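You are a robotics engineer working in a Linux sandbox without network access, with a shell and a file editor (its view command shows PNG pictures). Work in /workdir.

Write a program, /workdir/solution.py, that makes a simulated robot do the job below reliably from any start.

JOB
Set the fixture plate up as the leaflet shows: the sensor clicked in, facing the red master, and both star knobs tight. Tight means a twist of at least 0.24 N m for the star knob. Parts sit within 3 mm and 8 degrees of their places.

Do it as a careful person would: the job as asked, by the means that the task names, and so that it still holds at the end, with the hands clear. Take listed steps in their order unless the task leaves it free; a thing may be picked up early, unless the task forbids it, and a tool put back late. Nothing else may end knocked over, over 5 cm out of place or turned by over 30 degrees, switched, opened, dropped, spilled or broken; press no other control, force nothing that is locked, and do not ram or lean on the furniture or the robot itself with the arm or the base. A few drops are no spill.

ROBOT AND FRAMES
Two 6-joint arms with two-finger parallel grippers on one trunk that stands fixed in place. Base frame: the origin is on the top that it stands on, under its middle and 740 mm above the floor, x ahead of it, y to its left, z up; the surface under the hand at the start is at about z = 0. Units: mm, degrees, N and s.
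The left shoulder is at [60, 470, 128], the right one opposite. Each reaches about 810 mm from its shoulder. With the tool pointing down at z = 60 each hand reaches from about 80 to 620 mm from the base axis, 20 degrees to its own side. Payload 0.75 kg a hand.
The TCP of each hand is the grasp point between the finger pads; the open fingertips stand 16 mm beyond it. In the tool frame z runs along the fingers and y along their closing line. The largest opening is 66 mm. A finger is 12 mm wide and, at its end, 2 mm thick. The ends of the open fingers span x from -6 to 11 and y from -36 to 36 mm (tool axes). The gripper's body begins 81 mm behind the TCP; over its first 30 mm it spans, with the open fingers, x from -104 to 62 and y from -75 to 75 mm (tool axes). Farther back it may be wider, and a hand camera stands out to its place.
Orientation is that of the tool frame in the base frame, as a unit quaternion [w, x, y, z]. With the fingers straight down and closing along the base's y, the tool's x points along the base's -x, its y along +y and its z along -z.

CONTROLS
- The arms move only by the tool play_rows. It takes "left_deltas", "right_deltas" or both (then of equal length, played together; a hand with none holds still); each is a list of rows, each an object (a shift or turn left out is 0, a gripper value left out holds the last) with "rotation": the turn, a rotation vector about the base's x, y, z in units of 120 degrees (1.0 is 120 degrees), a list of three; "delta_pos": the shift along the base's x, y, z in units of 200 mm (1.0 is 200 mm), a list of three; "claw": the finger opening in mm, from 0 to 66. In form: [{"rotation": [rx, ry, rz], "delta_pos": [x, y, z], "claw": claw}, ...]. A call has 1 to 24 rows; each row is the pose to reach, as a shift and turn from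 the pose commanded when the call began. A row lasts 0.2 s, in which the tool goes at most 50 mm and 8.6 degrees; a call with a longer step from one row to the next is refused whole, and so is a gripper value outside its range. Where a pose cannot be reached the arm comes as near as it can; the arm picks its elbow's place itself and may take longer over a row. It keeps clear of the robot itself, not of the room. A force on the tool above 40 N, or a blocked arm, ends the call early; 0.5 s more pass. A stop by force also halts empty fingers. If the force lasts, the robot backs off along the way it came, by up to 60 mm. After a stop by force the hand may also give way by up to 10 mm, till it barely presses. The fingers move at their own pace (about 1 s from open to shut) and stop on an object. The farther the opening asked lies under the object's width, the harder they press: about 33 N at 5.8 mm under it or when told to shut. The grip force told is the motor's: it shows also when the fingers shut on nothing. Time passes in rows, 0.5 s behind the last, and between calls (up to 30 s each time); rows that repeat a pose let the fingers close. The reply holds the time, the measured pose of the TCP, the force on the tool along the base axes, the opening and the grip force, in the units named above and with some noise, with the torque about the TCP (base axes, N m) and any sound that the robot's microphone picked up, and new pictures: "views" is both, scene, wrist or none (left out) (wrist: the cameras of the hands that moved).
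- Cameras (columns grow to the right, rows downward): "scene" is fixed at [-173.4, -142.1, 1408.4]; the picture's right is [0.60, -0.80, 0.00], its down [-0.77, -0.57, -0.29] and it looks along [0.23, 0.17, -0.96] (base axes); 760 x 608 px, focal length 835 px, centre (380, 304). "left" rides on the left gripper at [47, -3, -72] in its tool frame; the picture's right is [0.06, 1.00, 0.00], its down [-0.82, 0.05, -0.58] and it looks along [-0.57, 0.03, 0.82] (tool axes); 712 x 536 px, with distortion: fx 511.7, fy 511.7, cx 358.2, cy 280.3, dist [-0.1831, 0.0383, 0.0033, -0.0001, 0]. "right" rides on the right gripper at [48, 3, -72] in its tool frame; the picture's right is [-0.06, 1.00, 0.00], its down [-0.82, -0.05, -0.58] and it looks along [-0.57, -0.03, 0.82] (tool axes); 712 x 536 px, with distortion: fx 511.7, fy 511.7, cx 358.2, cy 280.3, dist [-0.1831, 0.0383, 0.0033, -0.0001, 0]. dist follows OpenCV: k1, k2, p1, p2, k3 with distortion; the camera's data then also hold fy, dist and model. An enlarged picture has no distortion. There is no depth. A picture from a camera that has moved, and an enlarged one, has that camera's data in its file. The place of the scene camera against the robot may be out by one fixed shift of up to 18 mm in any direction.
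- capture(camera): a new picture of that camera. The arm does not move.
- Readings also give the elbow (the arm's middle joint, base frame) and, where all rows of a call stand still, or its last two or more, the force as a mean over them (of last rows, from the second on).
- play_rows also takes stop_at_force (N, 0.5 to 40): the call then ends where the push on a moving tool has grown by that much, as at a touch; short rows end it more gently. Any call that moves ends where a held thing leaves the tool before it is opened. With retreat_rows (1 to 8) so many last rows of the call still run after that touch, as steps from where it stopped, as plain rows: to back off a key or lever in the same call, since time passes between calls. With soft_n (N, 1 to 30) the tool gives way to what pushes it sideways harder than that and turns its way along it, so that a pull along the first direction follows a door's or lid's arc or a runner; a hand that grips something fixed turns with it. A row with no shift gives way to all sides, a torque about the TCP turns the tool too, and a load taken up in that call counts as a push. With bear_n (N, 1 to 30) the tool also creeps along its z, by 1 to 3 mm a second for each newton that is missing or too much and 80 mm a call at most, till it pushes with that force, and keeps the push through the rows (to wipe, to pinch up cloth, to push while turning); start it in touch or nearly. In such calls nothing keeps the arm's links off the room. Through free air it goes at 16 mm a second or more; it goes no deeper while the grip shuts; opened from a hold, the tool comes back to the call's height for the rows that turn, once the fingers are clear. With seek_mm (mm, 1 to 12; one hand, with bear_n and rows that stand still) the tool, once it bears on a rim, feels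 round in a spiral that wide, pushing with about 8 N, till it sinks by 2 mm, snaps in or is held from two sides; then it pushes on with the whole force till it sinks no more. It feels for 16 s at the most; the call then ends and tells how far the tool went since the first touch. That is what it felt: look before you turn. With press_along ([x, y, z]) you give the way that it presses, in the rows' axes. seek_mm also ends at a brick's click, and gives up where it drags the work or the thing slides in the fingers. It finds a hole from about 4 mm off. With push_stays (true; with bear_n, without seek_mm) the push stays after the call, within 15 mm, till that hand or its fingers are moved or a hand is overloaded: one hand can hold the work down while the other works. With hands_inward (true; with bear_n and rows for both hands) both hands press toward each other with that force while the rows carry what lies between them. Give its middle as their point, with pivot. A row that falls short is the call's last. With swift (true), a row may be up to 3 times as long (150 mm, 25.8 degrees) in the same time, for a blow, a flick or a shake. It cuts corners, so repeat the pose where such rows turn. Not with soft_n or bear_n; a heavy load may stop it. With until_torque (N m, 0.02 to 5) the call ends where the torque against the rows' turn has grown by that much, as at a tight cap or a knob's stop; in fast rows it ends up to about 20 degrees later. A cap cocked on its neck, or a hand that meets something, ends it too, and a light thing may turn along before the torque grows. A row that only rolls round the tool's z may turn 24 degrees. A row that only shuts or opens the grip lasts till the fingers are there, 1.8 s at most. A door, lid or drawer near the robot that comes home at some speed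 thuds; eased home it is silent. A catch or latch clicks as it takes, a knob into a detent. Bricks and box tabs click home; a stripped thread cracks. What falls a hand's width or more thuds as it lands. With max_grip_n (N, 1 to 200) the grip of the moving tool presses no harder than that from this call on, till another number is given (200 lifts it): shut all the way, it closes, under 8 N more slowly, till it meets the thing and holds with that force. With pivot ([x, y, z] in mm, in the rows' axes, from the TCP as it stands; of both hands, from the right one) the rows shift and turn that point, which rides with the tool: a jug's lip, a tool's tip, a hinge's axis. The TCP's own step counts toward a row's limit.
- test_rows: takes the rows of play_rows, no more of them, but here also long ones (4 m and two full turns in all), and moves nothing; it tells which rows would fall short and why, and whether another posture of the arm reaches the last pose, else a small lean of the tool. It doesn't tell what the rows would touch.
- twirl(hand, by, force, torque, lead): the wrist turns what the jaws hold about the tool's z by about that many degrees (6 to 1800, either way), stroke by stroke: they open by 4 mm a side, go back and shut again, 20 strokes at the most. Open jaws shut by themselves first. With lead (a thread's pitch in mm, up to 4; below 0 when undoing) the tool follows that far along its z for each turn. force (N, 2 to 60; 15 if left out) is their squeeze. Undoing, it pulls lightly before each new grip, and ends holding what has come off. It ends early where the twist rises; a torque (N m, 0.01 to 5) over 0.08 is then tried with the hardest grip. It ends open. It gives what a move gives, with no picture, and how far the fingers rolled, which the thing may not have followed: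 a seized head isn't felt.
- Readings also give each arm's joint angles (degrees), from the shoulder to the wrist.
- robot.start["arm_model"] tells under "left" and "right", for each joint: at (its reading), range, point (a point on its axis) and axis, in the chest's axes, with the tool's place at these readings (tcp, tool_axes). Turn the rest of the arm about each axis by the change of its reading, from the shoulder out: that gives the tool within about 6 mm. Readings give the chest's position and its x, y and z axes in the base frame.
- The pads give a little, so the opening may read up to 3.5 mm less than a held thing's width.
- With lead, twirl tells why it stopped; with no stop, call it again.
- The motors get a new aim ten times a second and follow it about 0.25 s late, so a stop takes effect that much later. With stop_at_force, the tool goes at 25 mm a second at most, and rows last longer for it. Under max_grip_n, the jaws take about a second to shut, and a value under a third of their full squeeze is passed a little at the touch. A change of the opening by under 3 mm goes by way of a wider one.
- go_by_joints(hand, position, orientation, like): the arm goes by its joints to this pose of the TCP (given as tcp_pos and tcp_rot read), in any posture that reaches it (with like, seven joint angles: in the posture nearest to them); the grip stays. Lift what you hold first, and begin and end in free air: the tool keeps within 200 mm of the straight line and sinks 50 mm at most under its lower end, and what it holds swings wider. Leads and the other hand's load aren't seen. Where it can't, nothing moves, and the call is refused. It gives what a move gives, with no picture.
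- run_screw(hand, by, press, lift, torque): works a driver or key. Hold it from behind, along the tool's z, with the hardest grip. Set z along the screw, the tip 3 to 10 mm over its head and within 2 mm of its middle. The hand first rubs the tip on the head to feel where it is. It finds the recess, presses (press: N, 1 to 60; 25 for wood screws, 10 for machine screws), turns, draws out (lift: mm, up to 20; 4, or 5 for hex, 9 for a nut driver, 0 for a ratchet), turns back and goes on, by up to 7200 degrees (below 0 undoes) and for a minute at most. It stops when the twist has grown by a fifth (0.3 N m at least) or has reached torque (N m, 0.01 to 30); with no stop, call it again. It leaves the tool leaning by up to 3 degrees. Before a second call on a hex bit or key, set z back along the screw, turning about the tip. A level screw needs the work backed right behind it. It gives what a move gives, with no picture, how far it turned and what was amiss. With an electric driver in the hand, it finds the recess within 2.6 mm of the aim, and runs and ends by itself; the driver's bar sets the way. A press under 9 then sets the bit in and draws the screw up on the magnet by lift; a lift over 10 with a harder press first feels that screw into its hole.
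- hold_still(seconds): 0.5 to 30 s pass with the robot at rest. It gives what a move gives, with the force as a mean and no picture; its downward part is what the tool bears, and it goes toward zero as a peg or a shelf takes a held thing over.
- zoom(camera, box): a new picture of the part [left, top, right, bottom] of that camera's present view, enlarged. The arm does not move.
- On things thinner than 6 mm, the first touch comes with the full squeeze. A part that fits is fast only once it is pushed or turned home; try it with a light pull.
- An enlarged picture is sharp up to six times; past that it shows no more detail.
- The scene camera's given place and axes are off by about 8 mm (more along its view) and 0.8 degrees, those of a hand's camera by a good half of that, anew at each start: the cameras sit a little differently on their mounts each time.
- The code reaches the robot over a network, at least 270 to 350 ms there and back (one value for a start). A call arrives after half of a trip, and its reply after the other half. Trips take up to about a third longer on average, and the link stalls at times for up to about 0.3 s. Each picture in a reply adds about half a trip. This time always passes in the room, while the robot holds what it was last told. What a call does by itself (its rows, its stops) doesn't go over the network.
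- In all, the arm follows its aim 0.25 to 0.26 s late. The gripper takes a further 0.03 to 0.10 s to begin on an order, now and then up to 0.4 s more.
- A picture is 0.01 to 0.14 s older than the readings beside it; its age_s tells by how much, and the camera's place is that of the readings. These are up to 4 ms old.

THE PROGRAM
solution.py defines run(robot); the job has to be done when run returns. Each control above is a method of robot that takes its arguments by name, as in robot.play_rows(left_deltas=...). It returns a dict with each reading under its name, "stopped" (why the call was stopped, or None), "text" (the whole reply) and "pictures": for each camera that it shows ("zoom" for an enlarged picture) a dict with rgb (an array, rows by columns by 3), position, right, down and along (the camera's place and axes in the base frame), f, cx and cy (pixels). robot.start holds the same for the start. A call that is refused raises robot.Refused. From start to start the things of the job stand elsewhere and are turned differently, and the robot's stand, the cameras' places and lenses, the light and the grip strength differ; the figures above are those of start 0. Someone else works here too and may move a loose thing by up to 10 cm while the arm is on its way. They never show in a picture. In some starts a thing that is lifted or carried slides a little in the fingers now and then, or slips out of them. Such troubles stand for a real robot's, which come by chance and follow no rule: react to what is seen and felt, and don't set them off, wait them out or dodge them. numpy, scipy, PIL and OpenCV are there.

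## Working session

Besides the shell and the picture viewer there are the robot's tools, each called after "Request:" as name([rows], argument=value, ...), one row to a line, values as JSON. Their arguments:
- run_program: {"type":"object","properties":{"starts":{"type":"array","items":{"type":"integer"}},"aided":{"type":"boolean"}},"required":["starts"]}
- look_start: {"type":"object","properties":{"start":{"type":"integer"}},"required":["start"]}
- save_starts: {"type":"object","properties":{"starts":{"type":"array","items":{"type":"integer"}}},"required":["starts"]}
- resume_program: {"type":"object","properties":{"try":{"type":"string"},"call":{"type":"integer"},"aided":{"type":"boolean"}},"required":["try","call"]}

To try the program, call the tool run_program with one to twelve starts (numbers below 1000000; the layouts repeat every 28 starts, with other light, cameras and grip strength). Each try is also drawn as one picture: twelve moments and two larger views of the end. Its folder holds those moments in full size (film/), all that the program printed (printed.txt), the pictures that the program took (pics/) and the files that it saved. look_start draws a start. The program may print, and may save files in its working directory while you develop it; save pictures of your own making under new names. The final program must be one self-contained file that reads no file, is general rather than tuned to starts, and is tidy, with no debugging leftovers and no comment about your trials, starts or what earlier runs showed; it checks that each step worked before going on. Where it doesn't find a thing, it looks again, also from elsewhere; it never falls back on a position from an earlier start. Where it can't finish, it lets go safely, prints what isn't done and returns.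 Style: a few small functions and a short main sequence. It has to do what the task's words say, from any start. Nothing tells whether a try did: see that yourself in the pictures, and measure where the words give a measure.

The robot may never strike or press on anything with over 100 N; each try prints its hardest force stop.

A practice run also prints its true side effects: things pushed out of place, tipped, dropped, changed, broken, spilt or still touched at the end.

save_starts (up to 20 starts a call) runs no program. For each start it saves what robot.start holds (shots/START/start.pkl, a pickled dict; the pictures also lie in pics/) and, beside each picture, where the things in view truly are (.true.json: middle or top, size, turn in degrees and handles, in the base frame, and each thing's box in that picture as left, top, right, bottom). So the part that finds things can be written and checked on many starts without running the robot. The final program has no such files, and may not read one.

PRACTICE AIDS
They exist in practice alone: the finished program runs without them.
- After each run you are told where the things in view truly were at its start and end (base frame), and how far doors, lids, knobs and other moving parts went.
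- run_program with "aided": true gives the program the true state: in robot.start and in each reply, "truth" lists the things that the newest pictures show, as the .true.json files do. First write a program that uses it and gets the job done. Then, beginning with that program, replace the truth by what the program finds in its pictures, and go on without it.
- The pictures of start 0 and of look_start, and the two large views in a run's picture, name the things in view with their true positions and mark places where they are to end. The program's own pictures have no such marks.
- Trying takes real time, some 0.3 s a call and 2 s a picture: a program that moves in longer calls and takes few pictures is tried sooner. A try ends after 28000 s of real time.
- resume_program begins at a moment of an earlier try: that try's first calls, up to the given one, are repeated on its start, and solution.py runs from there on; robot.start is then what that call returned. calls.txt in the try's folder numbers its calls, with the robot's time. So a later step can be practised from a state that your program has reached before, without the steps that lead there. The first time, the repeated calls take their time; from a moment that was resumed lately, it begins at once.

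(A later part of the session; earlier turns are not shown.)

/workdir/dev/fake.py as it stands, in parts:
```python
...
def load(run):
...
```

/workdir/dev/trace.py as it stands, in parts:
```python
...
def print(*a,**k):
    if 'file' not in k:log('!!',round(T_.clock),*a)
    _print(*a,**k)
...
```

```bash
cd /workdir && cat dev/x_hyst.py dev/trace.py && python3 -c "
import pickle,numpy as np
np.set_printoptions(precision=2,suppress=True,linewidth=200)
d=pickle.load(open('runs/021_start0/hyst.pkl','rb'))
for hand,xy,a in d[:2]:
    print(hand,xy)
    for r in a:
        print('%6.2f'%r[0], r[7:13]-r[1:7], ' meas-from0', r[7:13]-a[0,7:13])
"
```

```text
def hysteresis(room):
    out=[]
    for arm in room.arms:
        room.park(arm)
    for arm in room.arms:
        sg=np.sign(arm.shoulder[1])
        for xy in((300,10*sg),(250,290*sg)):
            P=shift(*xy,170)@turn('z',-30*sg)@TOOL_DOWN;room.travel(arm,P);q0=solve_joints(arm.shoulder,P);C=chain(arm.shoulder,q0)[2]
            arm.call('go_by_joints',hand=arm.hand,position=C[:3,3].tolist(),orientation=np.roll(Rotation.from_matrix(C[:3,:3]).as_quat(),1).tolist(),like=np.insert(q0,2,0).tolist())
            rec=[]
            for d in [-1.5,-3,-2,-1,0,.5,.75,.85,.9,.95,1.0,1.05,*np.arange(.85,-2.6,-.2),-2.65,-2.7,-2.75,*np.arange(-2.55,1,.2)]:
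                q=q0+d*np.array([1,1,-1,1,1,1]);N=chain(arm.shoulder,q)[2];by,spin=difference(N,C);C=N
                r=arm.robot.play_rows(**{arm.hand+'_deltas':[{"delta_pos":(by/200).tolist(),"rotation":(spin/120).tolist()}]});arm.note(r)
                rec.append(np.r_[d,q,arm.joints])
            out.append((arm.hand,xy,np.array(rec)))
    pickle.dump(out,open('hyst.pkl','wb'))
_gb=get_bearings
def get_bearings(room):
    room.special=norm(np.array(room.arms[0].robot.start['left_tcp_pos'])-LEFT30)<.5
    if not room.special:
        hysteresis(room);raise Impossible('end of test')
    _gb(room)
def set_up(room):
    for step,count in((STEPS[1][:1],5),(STEPS[7][1:],3)):
        for i in range(count):
            if not open_seats(room,step):break
            try:fill_a_seat(room,open_seats(room,step))
            except Trouble as t:
                print(t);room.failures.append(room.working.tool);recover(room)
            except Impossible as t:print(t);break
LEFT30=np.array([332.0, 253.9, 246.8])

import pickle,time,re,traceback,sys
np.set_printoptions(precision=1,suppress=True,linewidth=200)
class T_: log=None;n=0;ctx=[];room=None;clock=0;calls=0;goal=None;views=[]
def _f(a):
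    if isinstance(a,np.ndarray):return '['+' '.join(f'{x:.1f}' for x in a.ravel())+']'
    if isinstance(a,float):return f'{a:.2f}'
    if isinstance(a,str) and '\n' in a:return ' | '.join(l for l in a.split('\n') if not re.match(r'(left_|right_|chest|clock|(left|right) joints allow)',l))
    return str(a)
def save_view(view,items=()):
    T_.n+=1;cv2.imwrite(f'v{T_.n:03d}.png',np.ascontiguousarray(view.rgb[...,::-1]))
    pickle.dump(dict(pose=view.pose,f=view.f,centre=view.centre,blind=cv2.imencode('.png',view.blind)[1],wood=view.arm.wood,tool=view.arm.tool,opening=view.opening,
        items=[(next((k.name for k in KINDS_BY_CLARITY if k.shape is sh),'plate'),T) for sh,T in items]),open(f'v{T_.n:03d}.pkl','wb'))
    return T_.n
def log(*a,view=None,items=()):
    if T_.log is None:T_.log=open('log.txt','w')
    s=' '.join(map(_f,a))
    if view is not None:s+=f' #{save_view(view,items)}'
    print(s,file=T_.log,flush=True)
def wrapf(name,before=None,after=None,owner=None):
    f=getattr(owner,name) if owner else globals()[name]
    def g(*a,**k):
        T_.ctx.append(name)
        try:
            if before:before(*a,**k)
            r=f(*a,**k)
            if after:after(r,*a,**k)
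            return r
        finally:T_.ctx.pop()
    setattr(owner,name,g) if owner else globals().__setitem__(name,g)
def state(room):
    seats=[s for st in STEPS for k,s in st]
    return dict(plate=room.plate,errors=[a.errors for a in room.arms],wood=[a.wood for a in room.arms],joints=[a.joints for a in room.arms],leaf=next((at for sh,at in room.fixed if sh is LEAFLET),None),
        parts=[(p.kind.name,p.pose,None if p.seat is None else next(i for i,s in enumerate(seats) if s is p.seat)) for p in room.parts])
def dump(room,views,name):
    pickle.dump(dict(state(room),start=dict(room.arms[0].robot.start),
      views=[dict(jpg=cv2.imencode('.png',v.rgb)[1],hand=v.arm.hand,joints=v.joints,opening=v.opening,f=v.f,centre=v.centre,border=cv2.imencode('.png',v.border)[1]) for v in views]),open(name,'wb'))
def _call(r,arm,control,**k):
    T_.clock=r.get('clock',0);T_.calls+=1;force=np.array(r[arm.hand+'_contact_force']);c=T_.ctx[-2] if len(T_.ctx)>1 else ''
    opts={a:b for a,b in k.items() if not a.endswith('deltas') and a not in('press_along','views','hand')}
    rel=difference(arm.tool,T_.goal) if T_.goal is not None else ()
    if opts or r['stopped'] or 'heard' in r['text'] or 'out of reach' in r['text']:log(' ',round(T_.clock),control,opts,*rel,'F',force,'w',arm.width,'q6',arm.joints[5],r['stopped'],r['text'])
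wrapf('call',after=_call,owner=Arm)
def _pr(r,arm,readings,*a,**k):
    if not k:
        by,spin=difference(arm.read,readings[-1])
        if norm(by)>30 or norm(spin)>6:log('  short',by,spin,arm.joints,r['text'])
wrapf('play_readings',after=_pr,owner=Arm)
def _fc(r,shape,start,strays,view,*a,**k):
    c=T_.ctx[-2];at=T_.goal if c=='plate_in' and T_.goal is not None else start@shift(*shape.middle)
    log(' ',c,r.score,r.samples,*difference(r.pose@inverse(start)@at,at),view=view,items=[(shape,r.pose)])
wrapf('fit_close',after=_fc)
def _fe(r,shape,start,views,*a,**k):
    c=T_.ctx[-2] if len(T_.ctx)>1 else ''
    if c=='sight':log('   alike',r.score)
    if c=='find_where_lost':log('   lost?',r.score,r.samples)
    if c=='check_step':T_.chk.append(f'{r.score:.2f}/{r.samples}')
wrapf('fit_edges',after=_fe)
def _cs(*a):T_.chk=[]
wrapf('check_step',before=_cs,after=lambda r,*a:log('check',*T_.chk))
for n in('sight','measure_load','plate_in','check_seated'):wrapf(n)
def _co(room,m):
    T_.goal=None;log('==',round(T_.clock),m.part.kind.name,m.arm.hand,'final' if m.final else 'STOP',m.cost,m.start[:3,3],round(lean(m.start)),'>',m.end[:3,3],round(lean(m.end)),'tilt',round(180-lean(m.start@m.hold)),round(180-lean(m.end@m.hold)),'w',m.width)
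wrapf('carry_out',before=_co)
def _lu(r,*a):T_.goal=r
def _lu0(room,m):T_.goal=m.end@m.hold
wrapf('line_up',before=_lu0,after=_lu)
wrapf('creep',after=lambda r,arm,goal,*a:log('  creep',*difference(arm.tool,goal)))
wrapf('take',after=lambda r,room,m:log('  took',m.arm.width,m.arm.load.width))
wrapf('may_go_to',after=lambda r,a,T,o:log('  may',r,round(180-lean(T)),round(heading(T)),T[:3,3],o),owner=Arm);wrapf('start_thread');wrapf('tighten');wrapf('find_where_lost');wrapf('bend_elbow',after=lambda r,a:log('bent',a.joints),owner=Arm);wrapf('put_aside',before=lambda *a:log('put_aside'))
T_.ni=0;T_.ns=0
def _id0(room,views,cells):
    T_.ni+=1;T_.miss=room.missing();T_.t=time.process_time();dump(room,views,'views.pkl' if T_.ni==1 else f'views{T_.ni}.pkl')
def _id(r,room,views,cells):
    log('identify',T_.ni,round(T_.clock),len(views),'views',round(time.process_time()-T_.t),'s',*[p.kind.name.split()[-1]+(' NONE' if p.pose is None else f'{_f(p.middle)}{lean(p.pose):.0f}') for p in T_.miss])
wrapf('identify',before=_id0,after=_id)
def _bm(room,*a):
    T_.ns+=1;pickle.dump(state(room),open(f's{T_.ns:02d}.pkl','wb'))
wrapf('best_move',before=_bm)
_print=print
def print(*a,**k):
    if 'file' not in k:log('!!',round(T_.clock),*a)
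    _print(*a,**k)
_run=run
def run(robot):
    t=time.time()
    try:_run(robot)
    except Exception:log(traceback.format_exc().replace('\n','\r'));raise
    finally:log('end',round(T_.clock),'s sim',T_.calls,'calls',round(time.time()-t),'s real',round(time.process_time()),'cpu')
left (300, np.float64(10.0))
 -1.50 [ 0.04  1.63 -0.35  0.17  0.62  0.42]  meas-from0 [0. 0. 0. 0. 0. 0.]
 -3.00 [-0.14  1.81  0.41  0.3   0.03 -0.02]  meas-from0 [-1.68 -1.32  2.26 -1.37 -2.09 -1.94]
 -2.00 [-0.27  1.02  1.   -0.1  -0.19 -0.14]  meas-from0 [-0.81 -1.11  1.85 -0.78 -1.32 -1.06]
 -1.00 [-0.28  0.25  0.78 -0.07  0.14 -0.1 ]  meas-from0 [ 0.18 -0.88  0.63  0.26  0.02 -0.03]
  0.00 [-0.21  0.01  1.33 -0.2  -0.54 -0.57]  meas-from0 [ 1.25 -0.12  0.18  1.13  0.34  0.51]
  0.50 [-0.37 -0.08  1.39 -0.07 -0.33 -0.42]  meas-from0 [ 1.59  0.29 -0.26  1.76  1.04  1.16]
  0.75 [-0.12 -0.2   1.5  -0.39 -0.49 -0.07]  meas-from0 [ 2.09  0.42 -0.4   1.69  1.13  1.76]
  0.85 [-0.28  0.56  0.5  -0.03  0.31 -0.18]  meas-from0 [ 2.03  1.28 -1.5   2.15  2.03  1.75]
  0.90 [-0.35  0.62  0.29  0.01  0.33 -0.1 ]  meas-from0 [ 2.01  1.39 -1.76  2.24  2.1   1.88]
  0.95 [-0.28  0.8   0.07 -0.04  0.48 -0.16]  meas-from0 [ 2.14  1.62 -2.03  2.24  2.3   1.86]
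  1.00 [-0.19  0.77  0.19 -0.09  0.34 -0.08]  meas-from0 [ 2.27  1.64 -1.96  2.24  2.21  1.99]
  1.05 [-0.23  0.73  0.22 -0.14  0.3  -0.12]  meas-from0 [ 2.28  1.65 -1.98  2.24  2.22  2.  ]
  0.85 [-0.03  0.95 -0.01  0.06  0.51  0.09]  meas-from0 [ 2.29  1.67 -2.01  2.24  2.23  2.01]
  0.65 [ 0.21  1.11 -0.15  0.03  0.44  0.29]  meas-from0 [ 2.32  1.63 -1.95  2.01  1.96  2.02]
  0.45 [ 0.19  1.34 -0.41  0.14  0.58  0.16]  meas-from0 [ 2.1   1.66 -2.    1.92  1.91  1.69]
  0.25 [ 0.14  1.46 -0.4   0.17  0.49  0.08]  meas-from0 [ 1.85  1.58 -1.8   1.75  1.62  1.41]
  0.05 [ 0.2   1.6  -0.52  0.2   0.66  0.02]  meas-from0 [ 1.71  1.53 -1.72  1.58  1.59  1.15]
 -0.15 [ 0.08  1.78  0.31  0.3   0.1  -0.11]  meas-from0 [ 1.39  1.5  -0.69  1.48  0.83  0.82]
 -0.35 [0.23 1.96 0.1  0.01 0.3  0.  ]  meas-from0 [ 1.34  1.48 -0.7   0.99  0.83  0.73]
 -0.55 [0.21 2.04 0.2  0.13 0.23 0.08]  meas-from0 [ 1.12  1.36 -0.4   0.91  0.56  0.61]
 -0.75 [0.19 2.06 0.17 0.33 0.29 0.07]  meas-from0 [ 0.9   1.18 -0.23  0.91  0.41  0.39]
 -0.95 [ 0.37  2.23 -0.13  0.13  0.51  0.22]  meas-from0 [ 0.88  1.15 -0.33  0.51  0.44  0.34]
 -1.15 [ 0.23  2.39 -0.35  0.32  0.76 -0.04]  meas-from0 [ 0.54  1.11 -0.34  0.49  0.48 -0.12]
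 -1.35 [ 0.29  2.41 -0.39  0.11  0.88 -0.01]  meas-from0 [ 0.4   0.93 -0.19  0.09  0.41 -0.28]
 -1.55 [0.31 1.92 0.15 0.04 0.18 0.12]  meas-from0 [ 0.22  0.24  0.56 -0.18 -0.49 -0.36]
 -1.75 [0.19 2.1  0.   0.24 0.36 0.35]  meas-from0 [-0.1   0.22  0.61 -0.19 -0.51 -0.32]
 -1.95 [ 0.3   2.12 -0.03 -0.04  0.37  0.29]  meas-from0 [-0.19  0.04  0.77 -0.66 -0.7  -0.58]
 -2.15 [0.21 2.01 0.02 0.18 0.29 0.24]  meas-from0 [-0.48 -0.26  1.03 -0.64 -0.99 -0.83]
 -2.35 [0.19 1.88 0.22 0.16 0.16 0.07]  meas-from0 [-0.7  -0.6   1.42 -0.86 -1.32 -1.2 ]
 -2.55 [0.19 1.99 0.2  0.27 0.33 0.07]  meas-from0 [-0.9  -0.69  1.6  -0.95 -1.34 -1.41]
 -2.65 [0.21 2.12 0.   0.21 0.48 0.07]  meas-from0 [-0.98 -0.66  1.51 -1.11 -1.3  -1.5 ]
 -2.70 [0.2  2.09 0.01 0.02 0.45 0.05]  meas-from0 [-1.04 -0.74  1.56 -1.35 -1.38 -1.57]
 -2.75 [ 0.23  2.16 -0.13  0.07  0.56 -0.03]  meas-from0 [-1.05 -0.72  1.47 -1.35 -1.31 -1.7 ]
 -2.55 [ 0.02  1.83  0.26 -0.18  0.06 -0.23]  meas-from0 [-1.07 -0.85  1.66 -1.41 -1.62 -1.7 ]
 -2.35 [-0.23  1.56  0.55 -0.06 -0.14 -0.36]  meas-from0 [-1.12 -0.92  1.76 -1.08 -1.61 -1.63]
 -2.15 [-0.25  1.43  0.55 -0.1  -0.18 -0.37]  meas-from0 [-0.94 -0.85  1.56 -0.92 -1.46 -1.44]
 -1.95 [-0.29  1.19  0.48 -0.07  0.03 -0.26]  meas-from0 [-0.77 -0.89  1.28 -0.69 -1.04 -1.14]
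 -1.75 [-0.11  1.08  0.46 -0.27 -0.03 -0.09]  meas-from0 [-0.4  -0.8   1.07 -0.69 -0.9  -0.76]
 -1.55 [-0.16  1.01  0.43 -0.4  -0.03 -0.14]  meas-from0 [-0.25 -0.67  0.83 -0.62 -0.7  -0.61]
 -1.35 [-0.3   0.68  0.51 -0.01 -0.18 -0.24]  meas-from0 [-0.19 -0.8   0.71 -0.03 -0.66 -0.51]
 -1.15 [-0.17  0.76 -0.01 -0.22  0.22 -0.02]  meas-from0 [ 0.14 -0.52 -0.   -0.05 -0.05 -0.09]
 -0.95 [ 0.02  0.45  0.43 -0.34 -0.16  0.18]  meas-from0 [ 0.53 -0.63  0.23  0.04 -0.24  0.31]
 -0.75 [-0.19  0.57  0.23 -0.01  0.47  0.01]  meas-from0 [ 0.52 -0.3  -0.17  0.57  0.6   0.34]
 -0.55 [-0.11  0.63  0.18 -0.3   0.34 -0.03]  meas-from0 [ 0.8  -0.05 -0.41  0.48  0.67  0.5 ]
 -0.35 [-0.18  0.27  0.65 -0.08 -0.19 -0.06]  meas-from0 [ 0.93 -0.21 -0.15  0.9   0.34  0.67]
 -0.15 [-0.15  0.2   0.77 -0.2  -0.18  0.09]  meas-from0 [ 1.16 -0.08 -0.23  0.97  0.54  1.02]
  0.05 [-0.03  0.23  0.86 -0.42 -0.18 -0.15]  meas-from0 [ 1.48  0.15 -0.34  0.96  0.75  0.97]
  0.25 [-0.28  0.16  1.07 -0.05 -0.42 -0.25]  meas-from0 [ 1.43  0.29 -0.33  1.53  0.7   1.08]
  0.45 [-0.06  0.67  0.23 -0.26  0.19 -0.02]  meas-from0 [ 1.85  0.99 -1.36  1.52  1.52  1.5 ]
  0.65 [-0.22  0.63  0.51  0.02 -0.06 -0.03]  meas-from0 [ 1.89  1.15 -1.29  2.    1.46  1.7 ]
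  0.85 [-0.15  0.46  0.67 -0.17 -0.26  0.05]  meas-from0 [ 2.17  1.18 -1.33  2.01  1.46  1.97]
left (250, np.float64(290.0))
 -1.50 [ 0.2   1.   -0.1   0.04  0.32  0.08]  meas-from0 [0. 0. 0. 0. 0. 0.]
 -3.00 [ 0.09  1.08 -0.12  0.24  0.27 -0.04]  meas-from0 [-1.62 -1.42  1.48 -1.3  -1.55 -1.62]
 -2.00 [-0.37  0.39  0.73 -0.03 -0.3  -0.21]  meas-from0 [-1.07 -1.11  1.34 -0.57 -1.12 -0.78]
 -1.00 [-0.15 -0.2   1.18 -0.08 -0.45 -0.25]  meas-from0 [ 0.14 -0.7   0.78  0.38 -0.27  0.17]
  0.00 [-0.37  0.29  0.86 -0.09 -0.28 -0.44]  meas-from0 [ 0.93  0.79 -0.53  1.37  0.9   0.98]
  0.50 [-0.26  0.26  0.94 -0.17 -0.61 -0.43]  meas-from0 [ 1.54  1.26 -0.95  1.79  1.07  1.5 ]
  0.75 [-0.33  0.05  0.98 -0.1  -0.54 -0.34]  meas-from0 [ 1.72  1.3  -1.16  2.11  1.4   1.84]
  0.85 [-0.41 -0.06  1.01 -0.2  -0.56 -0.42]  meas-from0 [ 1.74  1.29 -1.24  2.11  1.47  1.85]
  0.90 [-0.3   0.07  0.92  0.01 -0.39 -0.36]  meas-from0 [ 1.9   1.47 -1.37  2.37  1.69  1.96]
  0.95 [-0.15  0.15  0.9  -0.09 -0.39 -0.06]  meas-from0 [ 2.1   1.6  -1.44  2.32  1.74  2.31]
  1.00 [-0.01  0.09  0.9  -0.13 -0.39  0.07]  meas-from0 [ 2.28  1.59 -1.5   2.33  1.8   2.5 ]
  1.05 [-0.06  0.03  0.93 -0.18 -0.42  0.02]  meas-from0 [ 2.28  1.59 -1.51  2.33  1.82  2.5 ]
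  0.85 [ 0.2   0.2   0.74 -0.04 -0.09  0.29]  meas-from0 [ 2.34  1.56 -1.5   2.27  1.94  2.57]
  0.65 [ 0.13  0.42  0.55  0.26  0.14 -0.05]  meas-from0 [ 2.07  1.58 -1.5   2.36  1.97  2.03]
  0.45 [ 0.19  0.68  0.34  0.25 -0.08  0.06]  meas-from0 [ 1.93  1.63 -1.5   2.16  1.55  1.93]
  0.25 [-0.17  0.74  0.27  0.49  0.04 -0.31]  meas-from0 [ 1.38  1.5  -1.38  2.2   1.47  1.36]
  0.05 [ 0.06  0.57  0.48  0.02 -0.02 -0.15]  meas-from0 [ 1.41  1.12 -0.96  1.53  1.21  1.32]
 -0.15 [0.23 0.74 0.32 0.22 0.16 0.02]  meas-from0 [ 1.38  1.1  -0.92  1.53  1.19  1.29]
 -0.35 [-0.05  0.76  0.19  0.21  0.12 -0.23]  meas-from0 [ 0.89  0.91 -0.86  1.32  0.95  0.85]
 -0.55 [ 0.01  0.77  0.24  0.41  0.26 -0.16]  meas-from0 [ 0.76  0.72 -0.61  1.32  0.89  0.71]
 -0.75 [ 0.13  0.59  0.29 -0.    0.24  0.09]  meas-from0 [ 0.68  0.35 -0.35  0.7   0.67  0.77]
 -0.95 [ 0.04  0.75  0.11  0.25  0.36 -0.01]  meas-from0 [ 0.39  0.3  -0.33  0.76  0.59  0.46]
 -1.15 [-0.15  0.84  0.2   0.3   0.16 -0.31]  meas-from0 [-0.01  0.19 -0.04  0.61  0.19 -0.03]
 -1.35 [-0.02  0.73  0.17  0.32  0.14 -0.13]  meas-from0 [-0.07 -0.12  0.12  0.42 -0.03 -0.05]
 -1.55 [-0.01  0.67  0.12  0.01  0.15 -0.12]  meas-from0 [-0.27 -0.38  0.27 -0.08 -0.22 -0.25]
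 -1.75 [ 0.01  0.79  0.05  0.21  0.3  -0.09]  meas-from0 [-0.44 -0.46  0.41 -0.08 -0.27 -0.42]
 -1.95 [ 0.06  0.81  0.05  0.43  0.22 -0.05]  meas-from0 [-0.6  -0.63  0.6  -0.06 -0.55 -0.58]
 -2.15 [0.13 0.82 0.03 0.16 0.3  0.02]  meas-from0 [-0.72 -0.83  0.78 -0.53 -0.67 -0.7 ]
 -2.35 [0.26 0.67 0.16 0.18 0.14 0.09]  meas-from0 [-0.79 -1.18  1.11 -0.71 -1.03 -0.83]
 -2.55 [-0.09  0.83  0.01  0.39  0.3  -0.26]  meas-from0 [-1.34 -1.22  1.17 -0.7  -1.06 -1.38]
 -2.65 [-0.08  0.89  0.01  0.49  0.35 -0.25]  meas-from0 [-1.44 -1.26  1.26 -0.7  -1.12 -1.48]
 -2.70 [ 0.14  0.71  0.21 -0.13  0.12  0.25]  meas-from0 [-1.26 -1.48  1.51 -1.37 -1.4  -1.03]
 -2.75 [ 0.22  0.75  0.25 -0.08  0.1   0.22]  meas-from0 [-1.23 -1.5   1.6  -1.37 -1.47 -1.1 ]
 -2.55 [-0.02  0.56  0.43 -0.02 -0.08 -0.08]  meas-from0 [-1.27 -1.49  1.59 -1.11 -1.45 -1.21]
 -2.35 [-0.17  0.38  0.62 -0.22 -0.28 -0.12]  meas-from0 [-1.22 -1.47  1.57 -1.11 -1.45 -1.05]
 -2.15 [-0.22  0.13  0.85 -0.16 -0.44 -0.23]  meas-from0 [-1.07 -1.52  1.61 -0.85 -1.41 -0.96]
 -1.95 [-0.11 -0.12  1.1  -0.12 -0.35 -0.07]  meas-from0 [-0.76 -1.57  1.66 -0.62 -1.12 -0.6 ]
 -1.75 [-0.29  0.01  0.93  0.08 -0.28 -0.25]  meas-from0 [-0.75 -1.24  1.28 -0.21 -0.85 -0.58]
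 -1.55 [-0.44 -0.01  0.86 -0.12 -0.38 -0.4 ]  meas-from0 [-0.7  -1.06  1.01 -0.21 -0.75 -0.53]
 -1.35 [-0.32 -0.25  1.05 -0.06 -0.51 -0.45]  meas-from0 [-0.37 -1.1   1.    0.05 -0.68 -0.37]
 -1.15 [ 0.03  0.12  0.85 -0.21 -0.04 -0.01]  meas-from0 [ 0.18 -0.53  0.6   0.1  -0.01  0.27]
 -0.95 [-0.19  0.06  0.82 -0.14 -0.14 -0.15]  meas-from0 [ 0.15 -0.39  0.38  0.36  0.09  0.32]
 -0.75 [-0.33  0.    0.95 -0.14 -0.3  -0.33]  meas-from0 [ 0.22 -0.25  0.31  0.57  0.13  0.34]
 -0.55 [-0.56 -0.15  1.01 -0.03 -0.24 -0.52]  meas-from0 [ 0.19 -0.19  0.16  0.88  0.39  0.35]
 -0.35 [-0.39 -0.06  1.06 -0.03 -0.45 -0.4 ]  meas-from0 [0.55 0.09 0.01 1.08 0.38 0.67]
 -0.15 [-0.35 -0.11  1.1  -0.18 -0.49 -0.37]  meas-from0 [ 0.8   0.25 -0.15  1.13  0.54  0.91]
  0.05 [-0.34 -0.23  1.17 -0.07 -0.48 -0.32]  meas-from0 [ 1.01  0.33 -0.28  1.44  0.75  1.15]
  0.25 [-0.19 -0.12  1.06 -0.07 -0.31 -0.11]  meas-from0 [ 1.35  0.63 -0.59  1.64  1.12  1.57]
  0.45 [-0.15 -0.13  0.99  0.05 -0.27 -0.13]  meas-from0 [ 1.6   0.82 -0.86  1.95  1.36  1.75]
  0.65 [-0.1  -0.28  1.09 -0.15 -0.42 -0.08]  meas-from0 [ 1.84  0.87 -0.96  1.96  1.41  1.99]
  0.85 [-0.24  0.19  0.85  0.05 -0.13 -0.16]  meas-from0 [ 1.9   1.55 -1.39  2.36  1.9   2.11]
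```

```bash
cd /workdir && ls runs | tail -30 | tr '\n' ' '; echo; for r in 019_start9; do grep -E "^==|bear_n|creep|!!" runs/$r/log.txt | sed 's/; the commanded pose is now the measured one//g; s/stops so far.*//' | cut -c1-190 | head -120; done
```

```text
012_start0 013_start0 013_start13 013_start3 013_start30 013_start37 013_start42 013_start5 013_start7 014_start0 014_start3 014_start30 014_start37 014_start42 014_start7 015_start0 016_start0 017_start0 018_start0 019_start0 019_start9 020_start30 020_start37 020_start9 021_start0 021_start13 021_start3 021_start30 021_start7 021_start9 
== 270 rest pin left final 2.83 [374.1 231.6 12.0] 0 > [320.3 40.0 32.0] 0 tilt 0 0 w 16
  creep [-0.0 0.5 -0.3] [0.5 0.7 0.1]
  creep [-0.2 0.1 -0.3] [0.0 -0.1 -0.0]
  play_rows {'bear_n': 12} [0.4 -0.7 -0.4] [-0.3 -0.4 0.0] F [-2.1 4.1 11.1] w 14.70 q6 28.07 None 
== 347 rest pin left final 3.01 [116.1 310.2 12.0] 0 > [272.3 40.3 32.0] 0 tilt 8 8 w 16
  creep [-0.1 -0.0 0.3] [-0.3 0.1 -0.3]
  creep [1.0 -1.5 3.8] [0.3 -0.1 0.2]
  play_rows {'bear_n': 12} [2.1 -5.5 11.1] [-1.7 -0.9 0.2] F [1.3 -3.2 14.0] w 14.40 q6 21.15 None 
  play_rows {'bear_n': 12, 'seek_mm': 4} [-1.8 -4.4 9.9] [-1.3 -0.8 -0.4] F [-1.8 5.7 5.1] w 14.30 q6 21.37 None the left tool went since the first touch: [-4.0, 0.7, -1.1]
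  creep [0.4 0.8 -0.9] [-0.3 -0.1 0.0]
  play_rows {'bear_n': 12} [0.2 -0.8 -1.6] [-1.7 -0.8 -0.0] F [-2.2 2.2 16.7] w 14.30 q6 21.81 None 
== 424 rest pin left final 3.55 [79.1 337.8 12.0] 0 > [295.8 -43.8 32.0] 0 tilt 15 15 w 16
  creep [0.4 1.9 -1.3] [0.9 -0.2 -0.0]
  creep [-0.1 0.1 -4.2] [-0.1 0.0 0.3]
  play_rows {'bear_n': 12} [-0.1 -0.2 -0.5] [-1.1 -0.2 0.6] F [-1.5 2.4 13.4] w 14.50 q6 -103.84 None 
== 501 orange corner locator left final 1.12 [52.2 227.2 0.0] 0 > [254.9 54.9 32.0] 0 tilt 0 0 w 34
  creep [-0.3 -0.1 -0.1] [0.1 -0.1 0.4]
  creep [0.0 -0.1 0.1] [0.6 0.4 -0.1]
  play_rows {'bear_n': 12} [0.1 -0.6 9.2] [0.4 0.2 0.1] F [-4.8 6.3 15.1] w 32.90 q6 110.79 None 
  play_rows {'bear_n': 12, 'seek_mm': 4} [-0.3 -0.2 -0.1] [0.5 0.3 0.2] F [-0.3 2.5 2.1] w 32.90 q6 110.63 stopped in row 4 (left hand): it sank and bears again, or is held from two sides th
== 543 blue corner locator left final 1.12 [333.2 219.0 0.0] 0 > [337.9 54.4 32.0] 0 tilt 0 0 w 34
  creep [-0.0 0.3 -0.2] [-0.1 -0.0 -0.0]
  creep [-1.0 0.9 -1.5] [0.2 0.0 -0.1]
  play_rows {'bear_n': 12} [0.1 -0.0 -0.5] [-0.1 -0.2 -0.1] F [-1.4 3.2 12.2] w 33.10 q6 120.51 None 
== 584 blue corner locator left final 1.67 [300.0 327.9 0.0] 0 > [254.2 -58.1 32.0] 0 tilt 8 8 w 34
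  creep [-1.1 1.8 -1.4] [0.3 0.4 -0.2]
  creep [-0.0 0.2 0.7] [-0.4 -0.3 -0.0]
  play_rows {'bear_n': 12} [0.1 -0.4 0.4] [-1.5 -0.8 0.1] F [-3.1 3.2 11.7] w 33.20 q6 101.95 None 
== 630 blue corner locator left final 4.73 [417.6 172.2 0.0] 0 > [337.2 -58.6 32.0] 0 tilt 15 15 w 34
  creep [0.0 -0.3 0.2] [-0.7 -0.5 -0.0]
  creep [0.0 0.1 -0.3] [-0.3 0.1 -0.1]
  play_rows {'bear_n': 12} [0.2 -0.1 0.1] [-1.5 -0.6 -0.2] F [-1.7 -0.8 13.6] w 32.80 q6 108.53 None 
== 699 sensor holder right final 2.51 [433.8 -54.8 0.0] 0 > [358.0 -2.3 32.0] 0 tilt 0 0 w 24
  creep [0.0 -1.4 -2.6] [0.1 -0.0 -0.1]
  creep [-0.3 -0.2 0.3] [0.5 -0.4 0.0]
  play_rows {'bear_n': 12} [0.2 -0.2 -0.1] [1.3 -1.1 -0.2] F [0.1 -0.4 12.7] w 23.10 q6 -29.79 None 
== 765 sensor left final 1.67 [120.6 142.2 0.0] 0 > [358.0 -2.3 37.0] 0 tilt 8 8 w 24
  creep [0.2 0.2 0.4] [0.0 -0.2 -0.1]
  creep [0.1 0.2 0.3] [0.6 0.5 -0.4]
  play_rows {'bear_n': 12} [1.9 -3.7 10.5] [-0.8 -0.2 -0.4] F [0.3 -2.1 13.0] w 22.80 q6 -62.66 None 
  play_rows {'bear_n': 12, 'seek_mm': 4} [0.3 0.4 0.7] [-0.5 -0.7 0.2] F [1.6 -2.8 4.7] w 22.80 q6 -63.71 stopped in row 4 (left hand): it sank and bears again, or is held from two sides the
== 836 heel post left final 0.05 [214.3 55.7 12.0] 0 > [296.7 100.2 32.0] 0 tilt 0 0 w 18
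  creep [0.2 0.2 0.3] [0.1 -0.0 -0.3]
  creep [-1.1 0.7 -0.9] [0.1 0.2 -0.2]
  play_rows {'bear_n': 12} [0.4 -1.2 1.6] [-0.2 -0.1 -0.2] F [-1.4 2.5 11.0] w 16.60 q6 -134.66 None 
== 884 heel post left final 1.93 [416.5 323.5 12.0] 0 > [295.4 -103.8 32.0] 0 tilt 22 22 w 18
!! 888 Step 5: the heel post is not seen where it was.
== 908 heel post left final 1.93 [416.1 323.4 12.0] 0 > [295.4 -103.8 32.0] 0 tilt 22 22 w 18
!! 915 Step 5: the heel post is not seen where it was.
== 930 heel post left final 1.93 [416.5 323.6 12.0] 0 > [295.4 -103.8 32.0] 0 tilt 22 22 w 18
!! 942 Step 5: the heel post is not seen where it was.
== 951 heel post left final 1.93 [416.0 323.3 12.0] 0 > [295.4 -103.8 32.0] 0 tilt 22 22 w 18
!! 956 Step 5: the heel post is not seen where it was.
== 965 heel post left final 1.93 [415.7 323.1 12.0] 0 > [295.4 -103.8 32.0] 0 tilt 22 22 w 18
!! 970 Step 5: the heel post is not seen where it was.
== 992 heel post left final 1.93 [416.2 323.2 12.0] 0 > [295.4 -103.8 32.0] 0 tilt 22 22 w 18
!! 1008 Step 5: the heel post is not seen where it was.
== 1018 heel post left final 1.93 [415.9 323.0 12.0] 0 > [295.4 -103.8 32.0] 0 tilt 22 22 w 18
!! 1024 Step 5: the heel post is not seen where it was.
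== 1033 heel post left final 1.93 [415.8 323.3 12.0] 0 > [295.4 -103.8 32.0] 0 tilt 22 22 w 18
!! 1039 Step 5: the heel post is not seen where it was.
== 1049 heel post left final 1.93 [415.9 323.5 12.0] 0 > [295.4 -103.8 32.0] 0 tilt 22 22 w 18
!! 1057 Step 5: the heel post is not seen where it was.
== 1071 heel post left final 1.93 [416.0 323.6 12.0] 0 > [295.4 -103.8 32.0] 0 tilt 22 22 w 18
!! 1079 Step 5: the heel post is not seen where it was.
== 1090 heel post left final 1.93 [415.6 323.5 12.0] 0 > [295.4 -103.8 32.0] 0 tilt 22 22 w 18
!! 1097 Step 5: the heel post lies otherwise than it seemed.
== 1097 heel post left STOP 28.80 [416.2 324.3 43.4] 178 > [90.6 -69.4 9.0] 90 tilt 51 38 w 18
  creep [0.4 0.0 0.1] [-0.1 -0.3 0.4]
  creep [0.7 -1.6 0.3] [0.4 -0.1 0.1]
== 1146 heel post right final 11.03 [91.4 -70.9 9.0] 90 > [295.4 -103.8 32.0] 0 tilt 37 52 w 18
!! 1158 Step 5: the heel post lies otherwise than it seemed.
== 1158 heel post right final 11.36 [64.5 -86.0 9.0] 90 > [295.4 -103.8 32.0] 0 tilt 37 52 w 18
  creep [0.2 0.4 0.2] [-0.2 0.0 0.1]
  creep [-0.3 0.8 -0.5] [-0.8 0.2 0.1]
  play_rows {'bear_n': 12} [2.0 1.9 0.8] [-0.3 -0.9 -0.4] F [-6.0 -7.9 11.9] w 16.80 q6 -53.57 None 
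== 1238 master right final 0.05 [207.8 -381.8 0.0] 0 > [296.0 -1.8 44.0] 0 tilt 0 0 w 28
  creep [0.3 -0.2 0.2] [0.0 0.1 -0.2]
  creep [-0.0 0.7 2.7] [0.2 -0.1 -0.2]
  play_rows {'bear_n': 12} [0.0 -0.4 3.4] [-0.0 -0.3 -0.7] F [1.6 3.0 14.4] w 27.40 q6 -22.42 None 
  play_rows {'bear_n': 12, 'seek_mm': 4} [0.2 0.1 -1.1] [0.7 -1.0 -0.1] F [-1.6 -3.5 -1.1] w 27.40 q6 -22.56 stopped in row 4 (right hand): it sank and bears again, or is held from two sides
!! 1315 Step 7: the right arm was stopped: stopped in row 8 (right hand): the arm was blocked.
== 1321 clamp strap left final 1.49 [123.1 16.3 0.0] 0 > [296.5 70.2 64.0] 0 tilt 0 0 w 22
  creep [0.1 0.6 -0.2] [0.6 0.0 -0.0]
  creep [-1.2 0.4 -2.9] [-0.3 -0.1 0.1]
  play_rows {'bear_n': 12} [-0.4 -1.0 0.1] [-1.2 -0.8 0.3] F [-0.6 0.0 10.9] w 21.40 q6 27.66 None 
== 1367 clamp strap right final 1.49 [399.3 -251.7 0.0] 0 > [295.6 -73.8 64.0] 0 tilt 0 0 w 22
!! 1378 Step 7: play_rows was refused: the rows must be a list of 1 to 24 entries.
== 1378 clamp strap right final 2.81 [398.3 -249.0 -0.4] 1 > [295.6 -73.8 64.0] 0 tilt 1 0 w 22
!! 1384 Step 7: play_rows was refused: the rows must be a list of 1 to 24 entries.
== 1384 clamp strap right final 3.12 [398.8 -249.5 -0.4] 2 > [295.6 -73.8 64.0] 0 tilt 2 0 w 22
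!! 1390 Step 7: play_rows was refused: the rows must be a list of 1 to 24 entries.
== 1390 clamp strap right final 3.17 [399.1 -249.1 -0.3] 2 > [295.6 -73.8 64.0] 0 tilt 2 0 w 22
!! 1396 Step 7: play_rows was refused: the rows must be a list of 1 to 24 entries.
== 1396 clamp strap right final 3.37 [398.7 -249.0 -0.2] 3 > [295.6 -73.8 64.0] 0 tilt 3 0 w 22
!! 1402 Step 7: play_rows was refused: the rows must be a list of 1 to 24 entries.
== 1402 clamp strap right final 3.52 [399.3 -249.0 -0.0] 3 > [295.6 -73.8 64.0] 0 tilt 3 0 w 22
!! 1407 Step 7: play_rows was refused: the rows must be a list of 1 to 24 entries.
== 1407 clamp strap right final 3.54 [399.7 -249.4 0.1] 3 > [295.6 -73.8 64.0] 0 tilt 3 0 w 22
!! 1416 Step 7: play_rows was refused: the rows must be a list of 1 to 24 entries.
== 1416 clamp strap right final 3.51 [399.3 -249.0 0.0] 3 > [295.6 -73.8 64.0] 0 tilt 3 0 w 22
!! 1418 Step 7: the clamp strap is not seen where it was.
== 1431 clamp strap right final 1.49 [399.6 -251.0 0.0] 0 > [295.6 -73.8 64.0] 0 tilt 0 0 w 22
  creep [0.9 0.7 1.0] [-0.4 0.6 -0.0]
  creep [0.6 1.7 0.7] [-0.5 -0.1 0.0]
  play_rows {'bear_n': 12} [0.7 1.5 -0.6] [-0.2 -0.4 -0.0] F [-2.7 -5.4 10.8] w 21.20 q6 -27.60 None 
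== 1491 star knob right final 0.05 [450.4 -112.6 0.0] 0 > [295.6 -73.8 76.0] 0 tilt 0 0 w 29
  creep [-0.1 0.5 -0.3] [-0.0 0.2 -0.1]
  creep [0.2 0.6 -0.3] [-0.7 0.2 0.1]
  play_rows {'bear_n': 4} [0.5 -0.2 6.6] [-0.5 0.1 0.1] F [-2.7 -3.1 10.4] w 27.10 q6 -143.85 None 
  play_rows {'bear_n': 4} [1.6 -1.0 4.2] [0.7 1.9 60.3] F [-0.7 -2.5 9.7] w 25.40 q6 155.02 None 
== 1770 star knob right STOP 6.10 [254.0 -221.0 0.0] 0 > [110.0 -0.0 0.0] 0 tilt 0 0 w 29
  creep [-0.8 -2.3 -1.6] [-0.4 0.4 0.3]
  creep [0.6 0.5 1.0] [0.4 -0.0 0.0]
== 1812 star knob left final 0.05 [110.6 0.5 0.0] 0 > [296.5 70.2 76.0] 0 tilt 0 0 w 29
  creep [-0.7 -1.1 0.8] [0.7 0.3 0.2]
  creep [-0.4 -1.0 -2.1] [-0.1 -0.3 -0.1]
  play_rows {'bear_n': 4} [-0.4 -1.0 7.3] [-0.2 -0.3 -0.1] F [0.3 -2.3 2.6] w 27.00 q6 -146.95 None 
  play_rows {'bear_n': 4} [-1.8 -1.6 6.3] [0.3 -1.2 60.5] F [-1.2 -0.6 7.2] w 27.00 q6 152.01 None 
!! 2175 The fixture is set up.
```

```bash
cd /workdir && tail -32 runs/021_start30/log.txt | grep -v alike | sed 's/; the commanded pose is now the measured one//g; s/stops so far.*//' | cut -c1-200
```

```text
  took 26.90 26.90
  measure_load 0.53 67 [0.0 -0.2 -0.5] [0.1 -0.3 0.2] #22
  plate_in 0.65 228 [0.3 0.1 0.3] [-0.1 -0.0 0.0] #23
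  creep [0.3 0.3 -1.6] [0.3 -0.1 -0.1]
  623 play_rows {'bear_n': 4} [0.3 0.3 7.9] [0.4 -0.1 -0.1] F [1.9 2.1 4.8] w 26.90 q6 -149.02 None 
  627 play_rows {'bear_n': 4, 'until_torque': 0.3} [0.0 0.3 6.6] [1.1 0.1 59.5] F [2.9 4.3 8.4] w 26.90 q6 151.04 None 
  630 play_rows {'bear_n': 4} [0.0 0.4 6.7] [1.0 0.2 59.3] F [2.2 3.4 -11.2] w 26.90 q6 151.35 None 
  632 play_rows {'max_grip_n': 200} [-0.4 0.6 6.7] [1.2 0.4 59.3] F [-0.4 -0.4 -1.0] w 44.10 q6 151.24 None 
  639 play_rows {'max_grip_n': 12} [-1.8 -0.7 5.3] [-0.7 -0.0 -0.8] F [4.5 8.0 0.3] w 27.70 q6 -147.82 None 
  643 play_rows {'until_torque': 0.2} [-0.2 0.7 8.2] [0.8 0.9 59.7] F [7.0 9.5 0.0] w 27.30 q6 150.90 None 
  645 play_rows {'max_grip_n': 200} [-0.6 0.9 8.3] [0.9 0.9 59.5] F [-1.3 -1.2 -0.5] w 44.40 q6 151.04 None 
  652 play_rows {'max_grip_n': 12} [-1.5 -0.7 5.2] [-0.7 -0.0 -0.6] F [1.8 4.1 -0.4] w 27.70 q6 -148.10 None 
  656 play_rows {'until_torque': 0.2} [-0.2 0.5 8.0] [0.8 1.0 59.6] F [4.5 8.0 2.6] w 27.70 q6 150.95 None 
  658 play_rows {'max_grip_n': 200} [-0.5 0.7 8.1] [0.9 1.1 59.3] F [0.5 -1.2 -1.4] w 44.80 q6 151.24 None 
  665 play_rows {'max_grip_n': 12} [-2.8 -1.2 4.4] [-0.8 0.1 -0.7] F [3.8 5.4 -0.9] w 27.70 q6 -147.88 None 
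  669 play_rows {'until_torque': 0.2} [-0.2 0.1 8.0] [0.6 1.2 59.8] F [3.4 6.6 0.1] w 27.70 q6 150.72 None 
  671 play_rows {'max_grip_n': 200} [-0.5 0.4 8.1] [0.7 1.2 59.8] F [-1.2 -0.2 -1.8] w 44.50 q6 150.80 None 
  creep [0.7 0.8 -3.2] [-0.2 -0.2 0.1]
  683 play_rows {'max_grip_n': 12} [0.5 0.3 -0.6] [0.0 -0.4 -0.7] F [1.1 3.0 2.3] w 27.70 q6 -148.12 None 
  687 play_rows {'until_torque': 0.2} [-0.3 0.7 -1.5] [0.7 1.0 59.5] F [1.2 1.4 6.3] w 27.70 q6 151.16 None 
  689 play_rows {'max_grip_n': 200} [-0.7 0.8 -1.4] [0.9 1.1 59.3] F [-1.9 -3.2 -2.3] w 44.70 q6 151.22 None 
  creep [0.8 0.4 1.2] [-0.4 0.2 0.1]
  700 play_rows {'max_grip_n': 12} [0.6 0.5 6.2] [-0.2 -0.1 -1.2] F [2.1 2.4 0.4] w 27.50 q6 -147.76 None 
  704 play_rows {'until_torque': 0.2} [0.2 1.6 7.0] [1.2 2.1 59.7] F [2.5 4.2 2.1] w 27.50 q6 150.26 None 
  705 play_rows {'max_grip_n': 200} [0.3 1.8 7.2] [1.2 2.0 59.3] F [2.0 1.7 -1.4] w 43.70 q6 150.76 None 
  creep [0.4 -1.0 0.5] [0.2 0.1 0.1]
  744 twirl {'by': 540, 'lead': 1.25, 'torque': 0.35} [-1.6 0.4 1.6] [0.5 -0.5 105.1] F [-0.3 0.0 -0.4] w 64.00 q6 106.24 the twist at the wrist rose to the torque asked for fingers rolled: 316.0 | st
  746 play_rows {'max_grip_n': 200} [-1.7 -0.3 1.7] [0.3 -0.3 105.1] F [-1.9 -3.6 -1.1] w 44.00 q6 106.30 None 
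  plate_in 0.66 327 [0.2 0.1 0.3] [-0.1 -0.1 -0.0] #24
  check_seated 0.59 119 [-0.2 0.0 0.2] [0.1 -0.1 -2.0] #25
!! 755 Not done: rest pin, rest pin, rest pin, blue corner locator, blue corner locator, blue corner locator, sensor holder, sensor, heel post, heel post, master, clamp strap, clamp strap, star knob.
end 755 s sim 297 calls 885 s real 90 cpu
```

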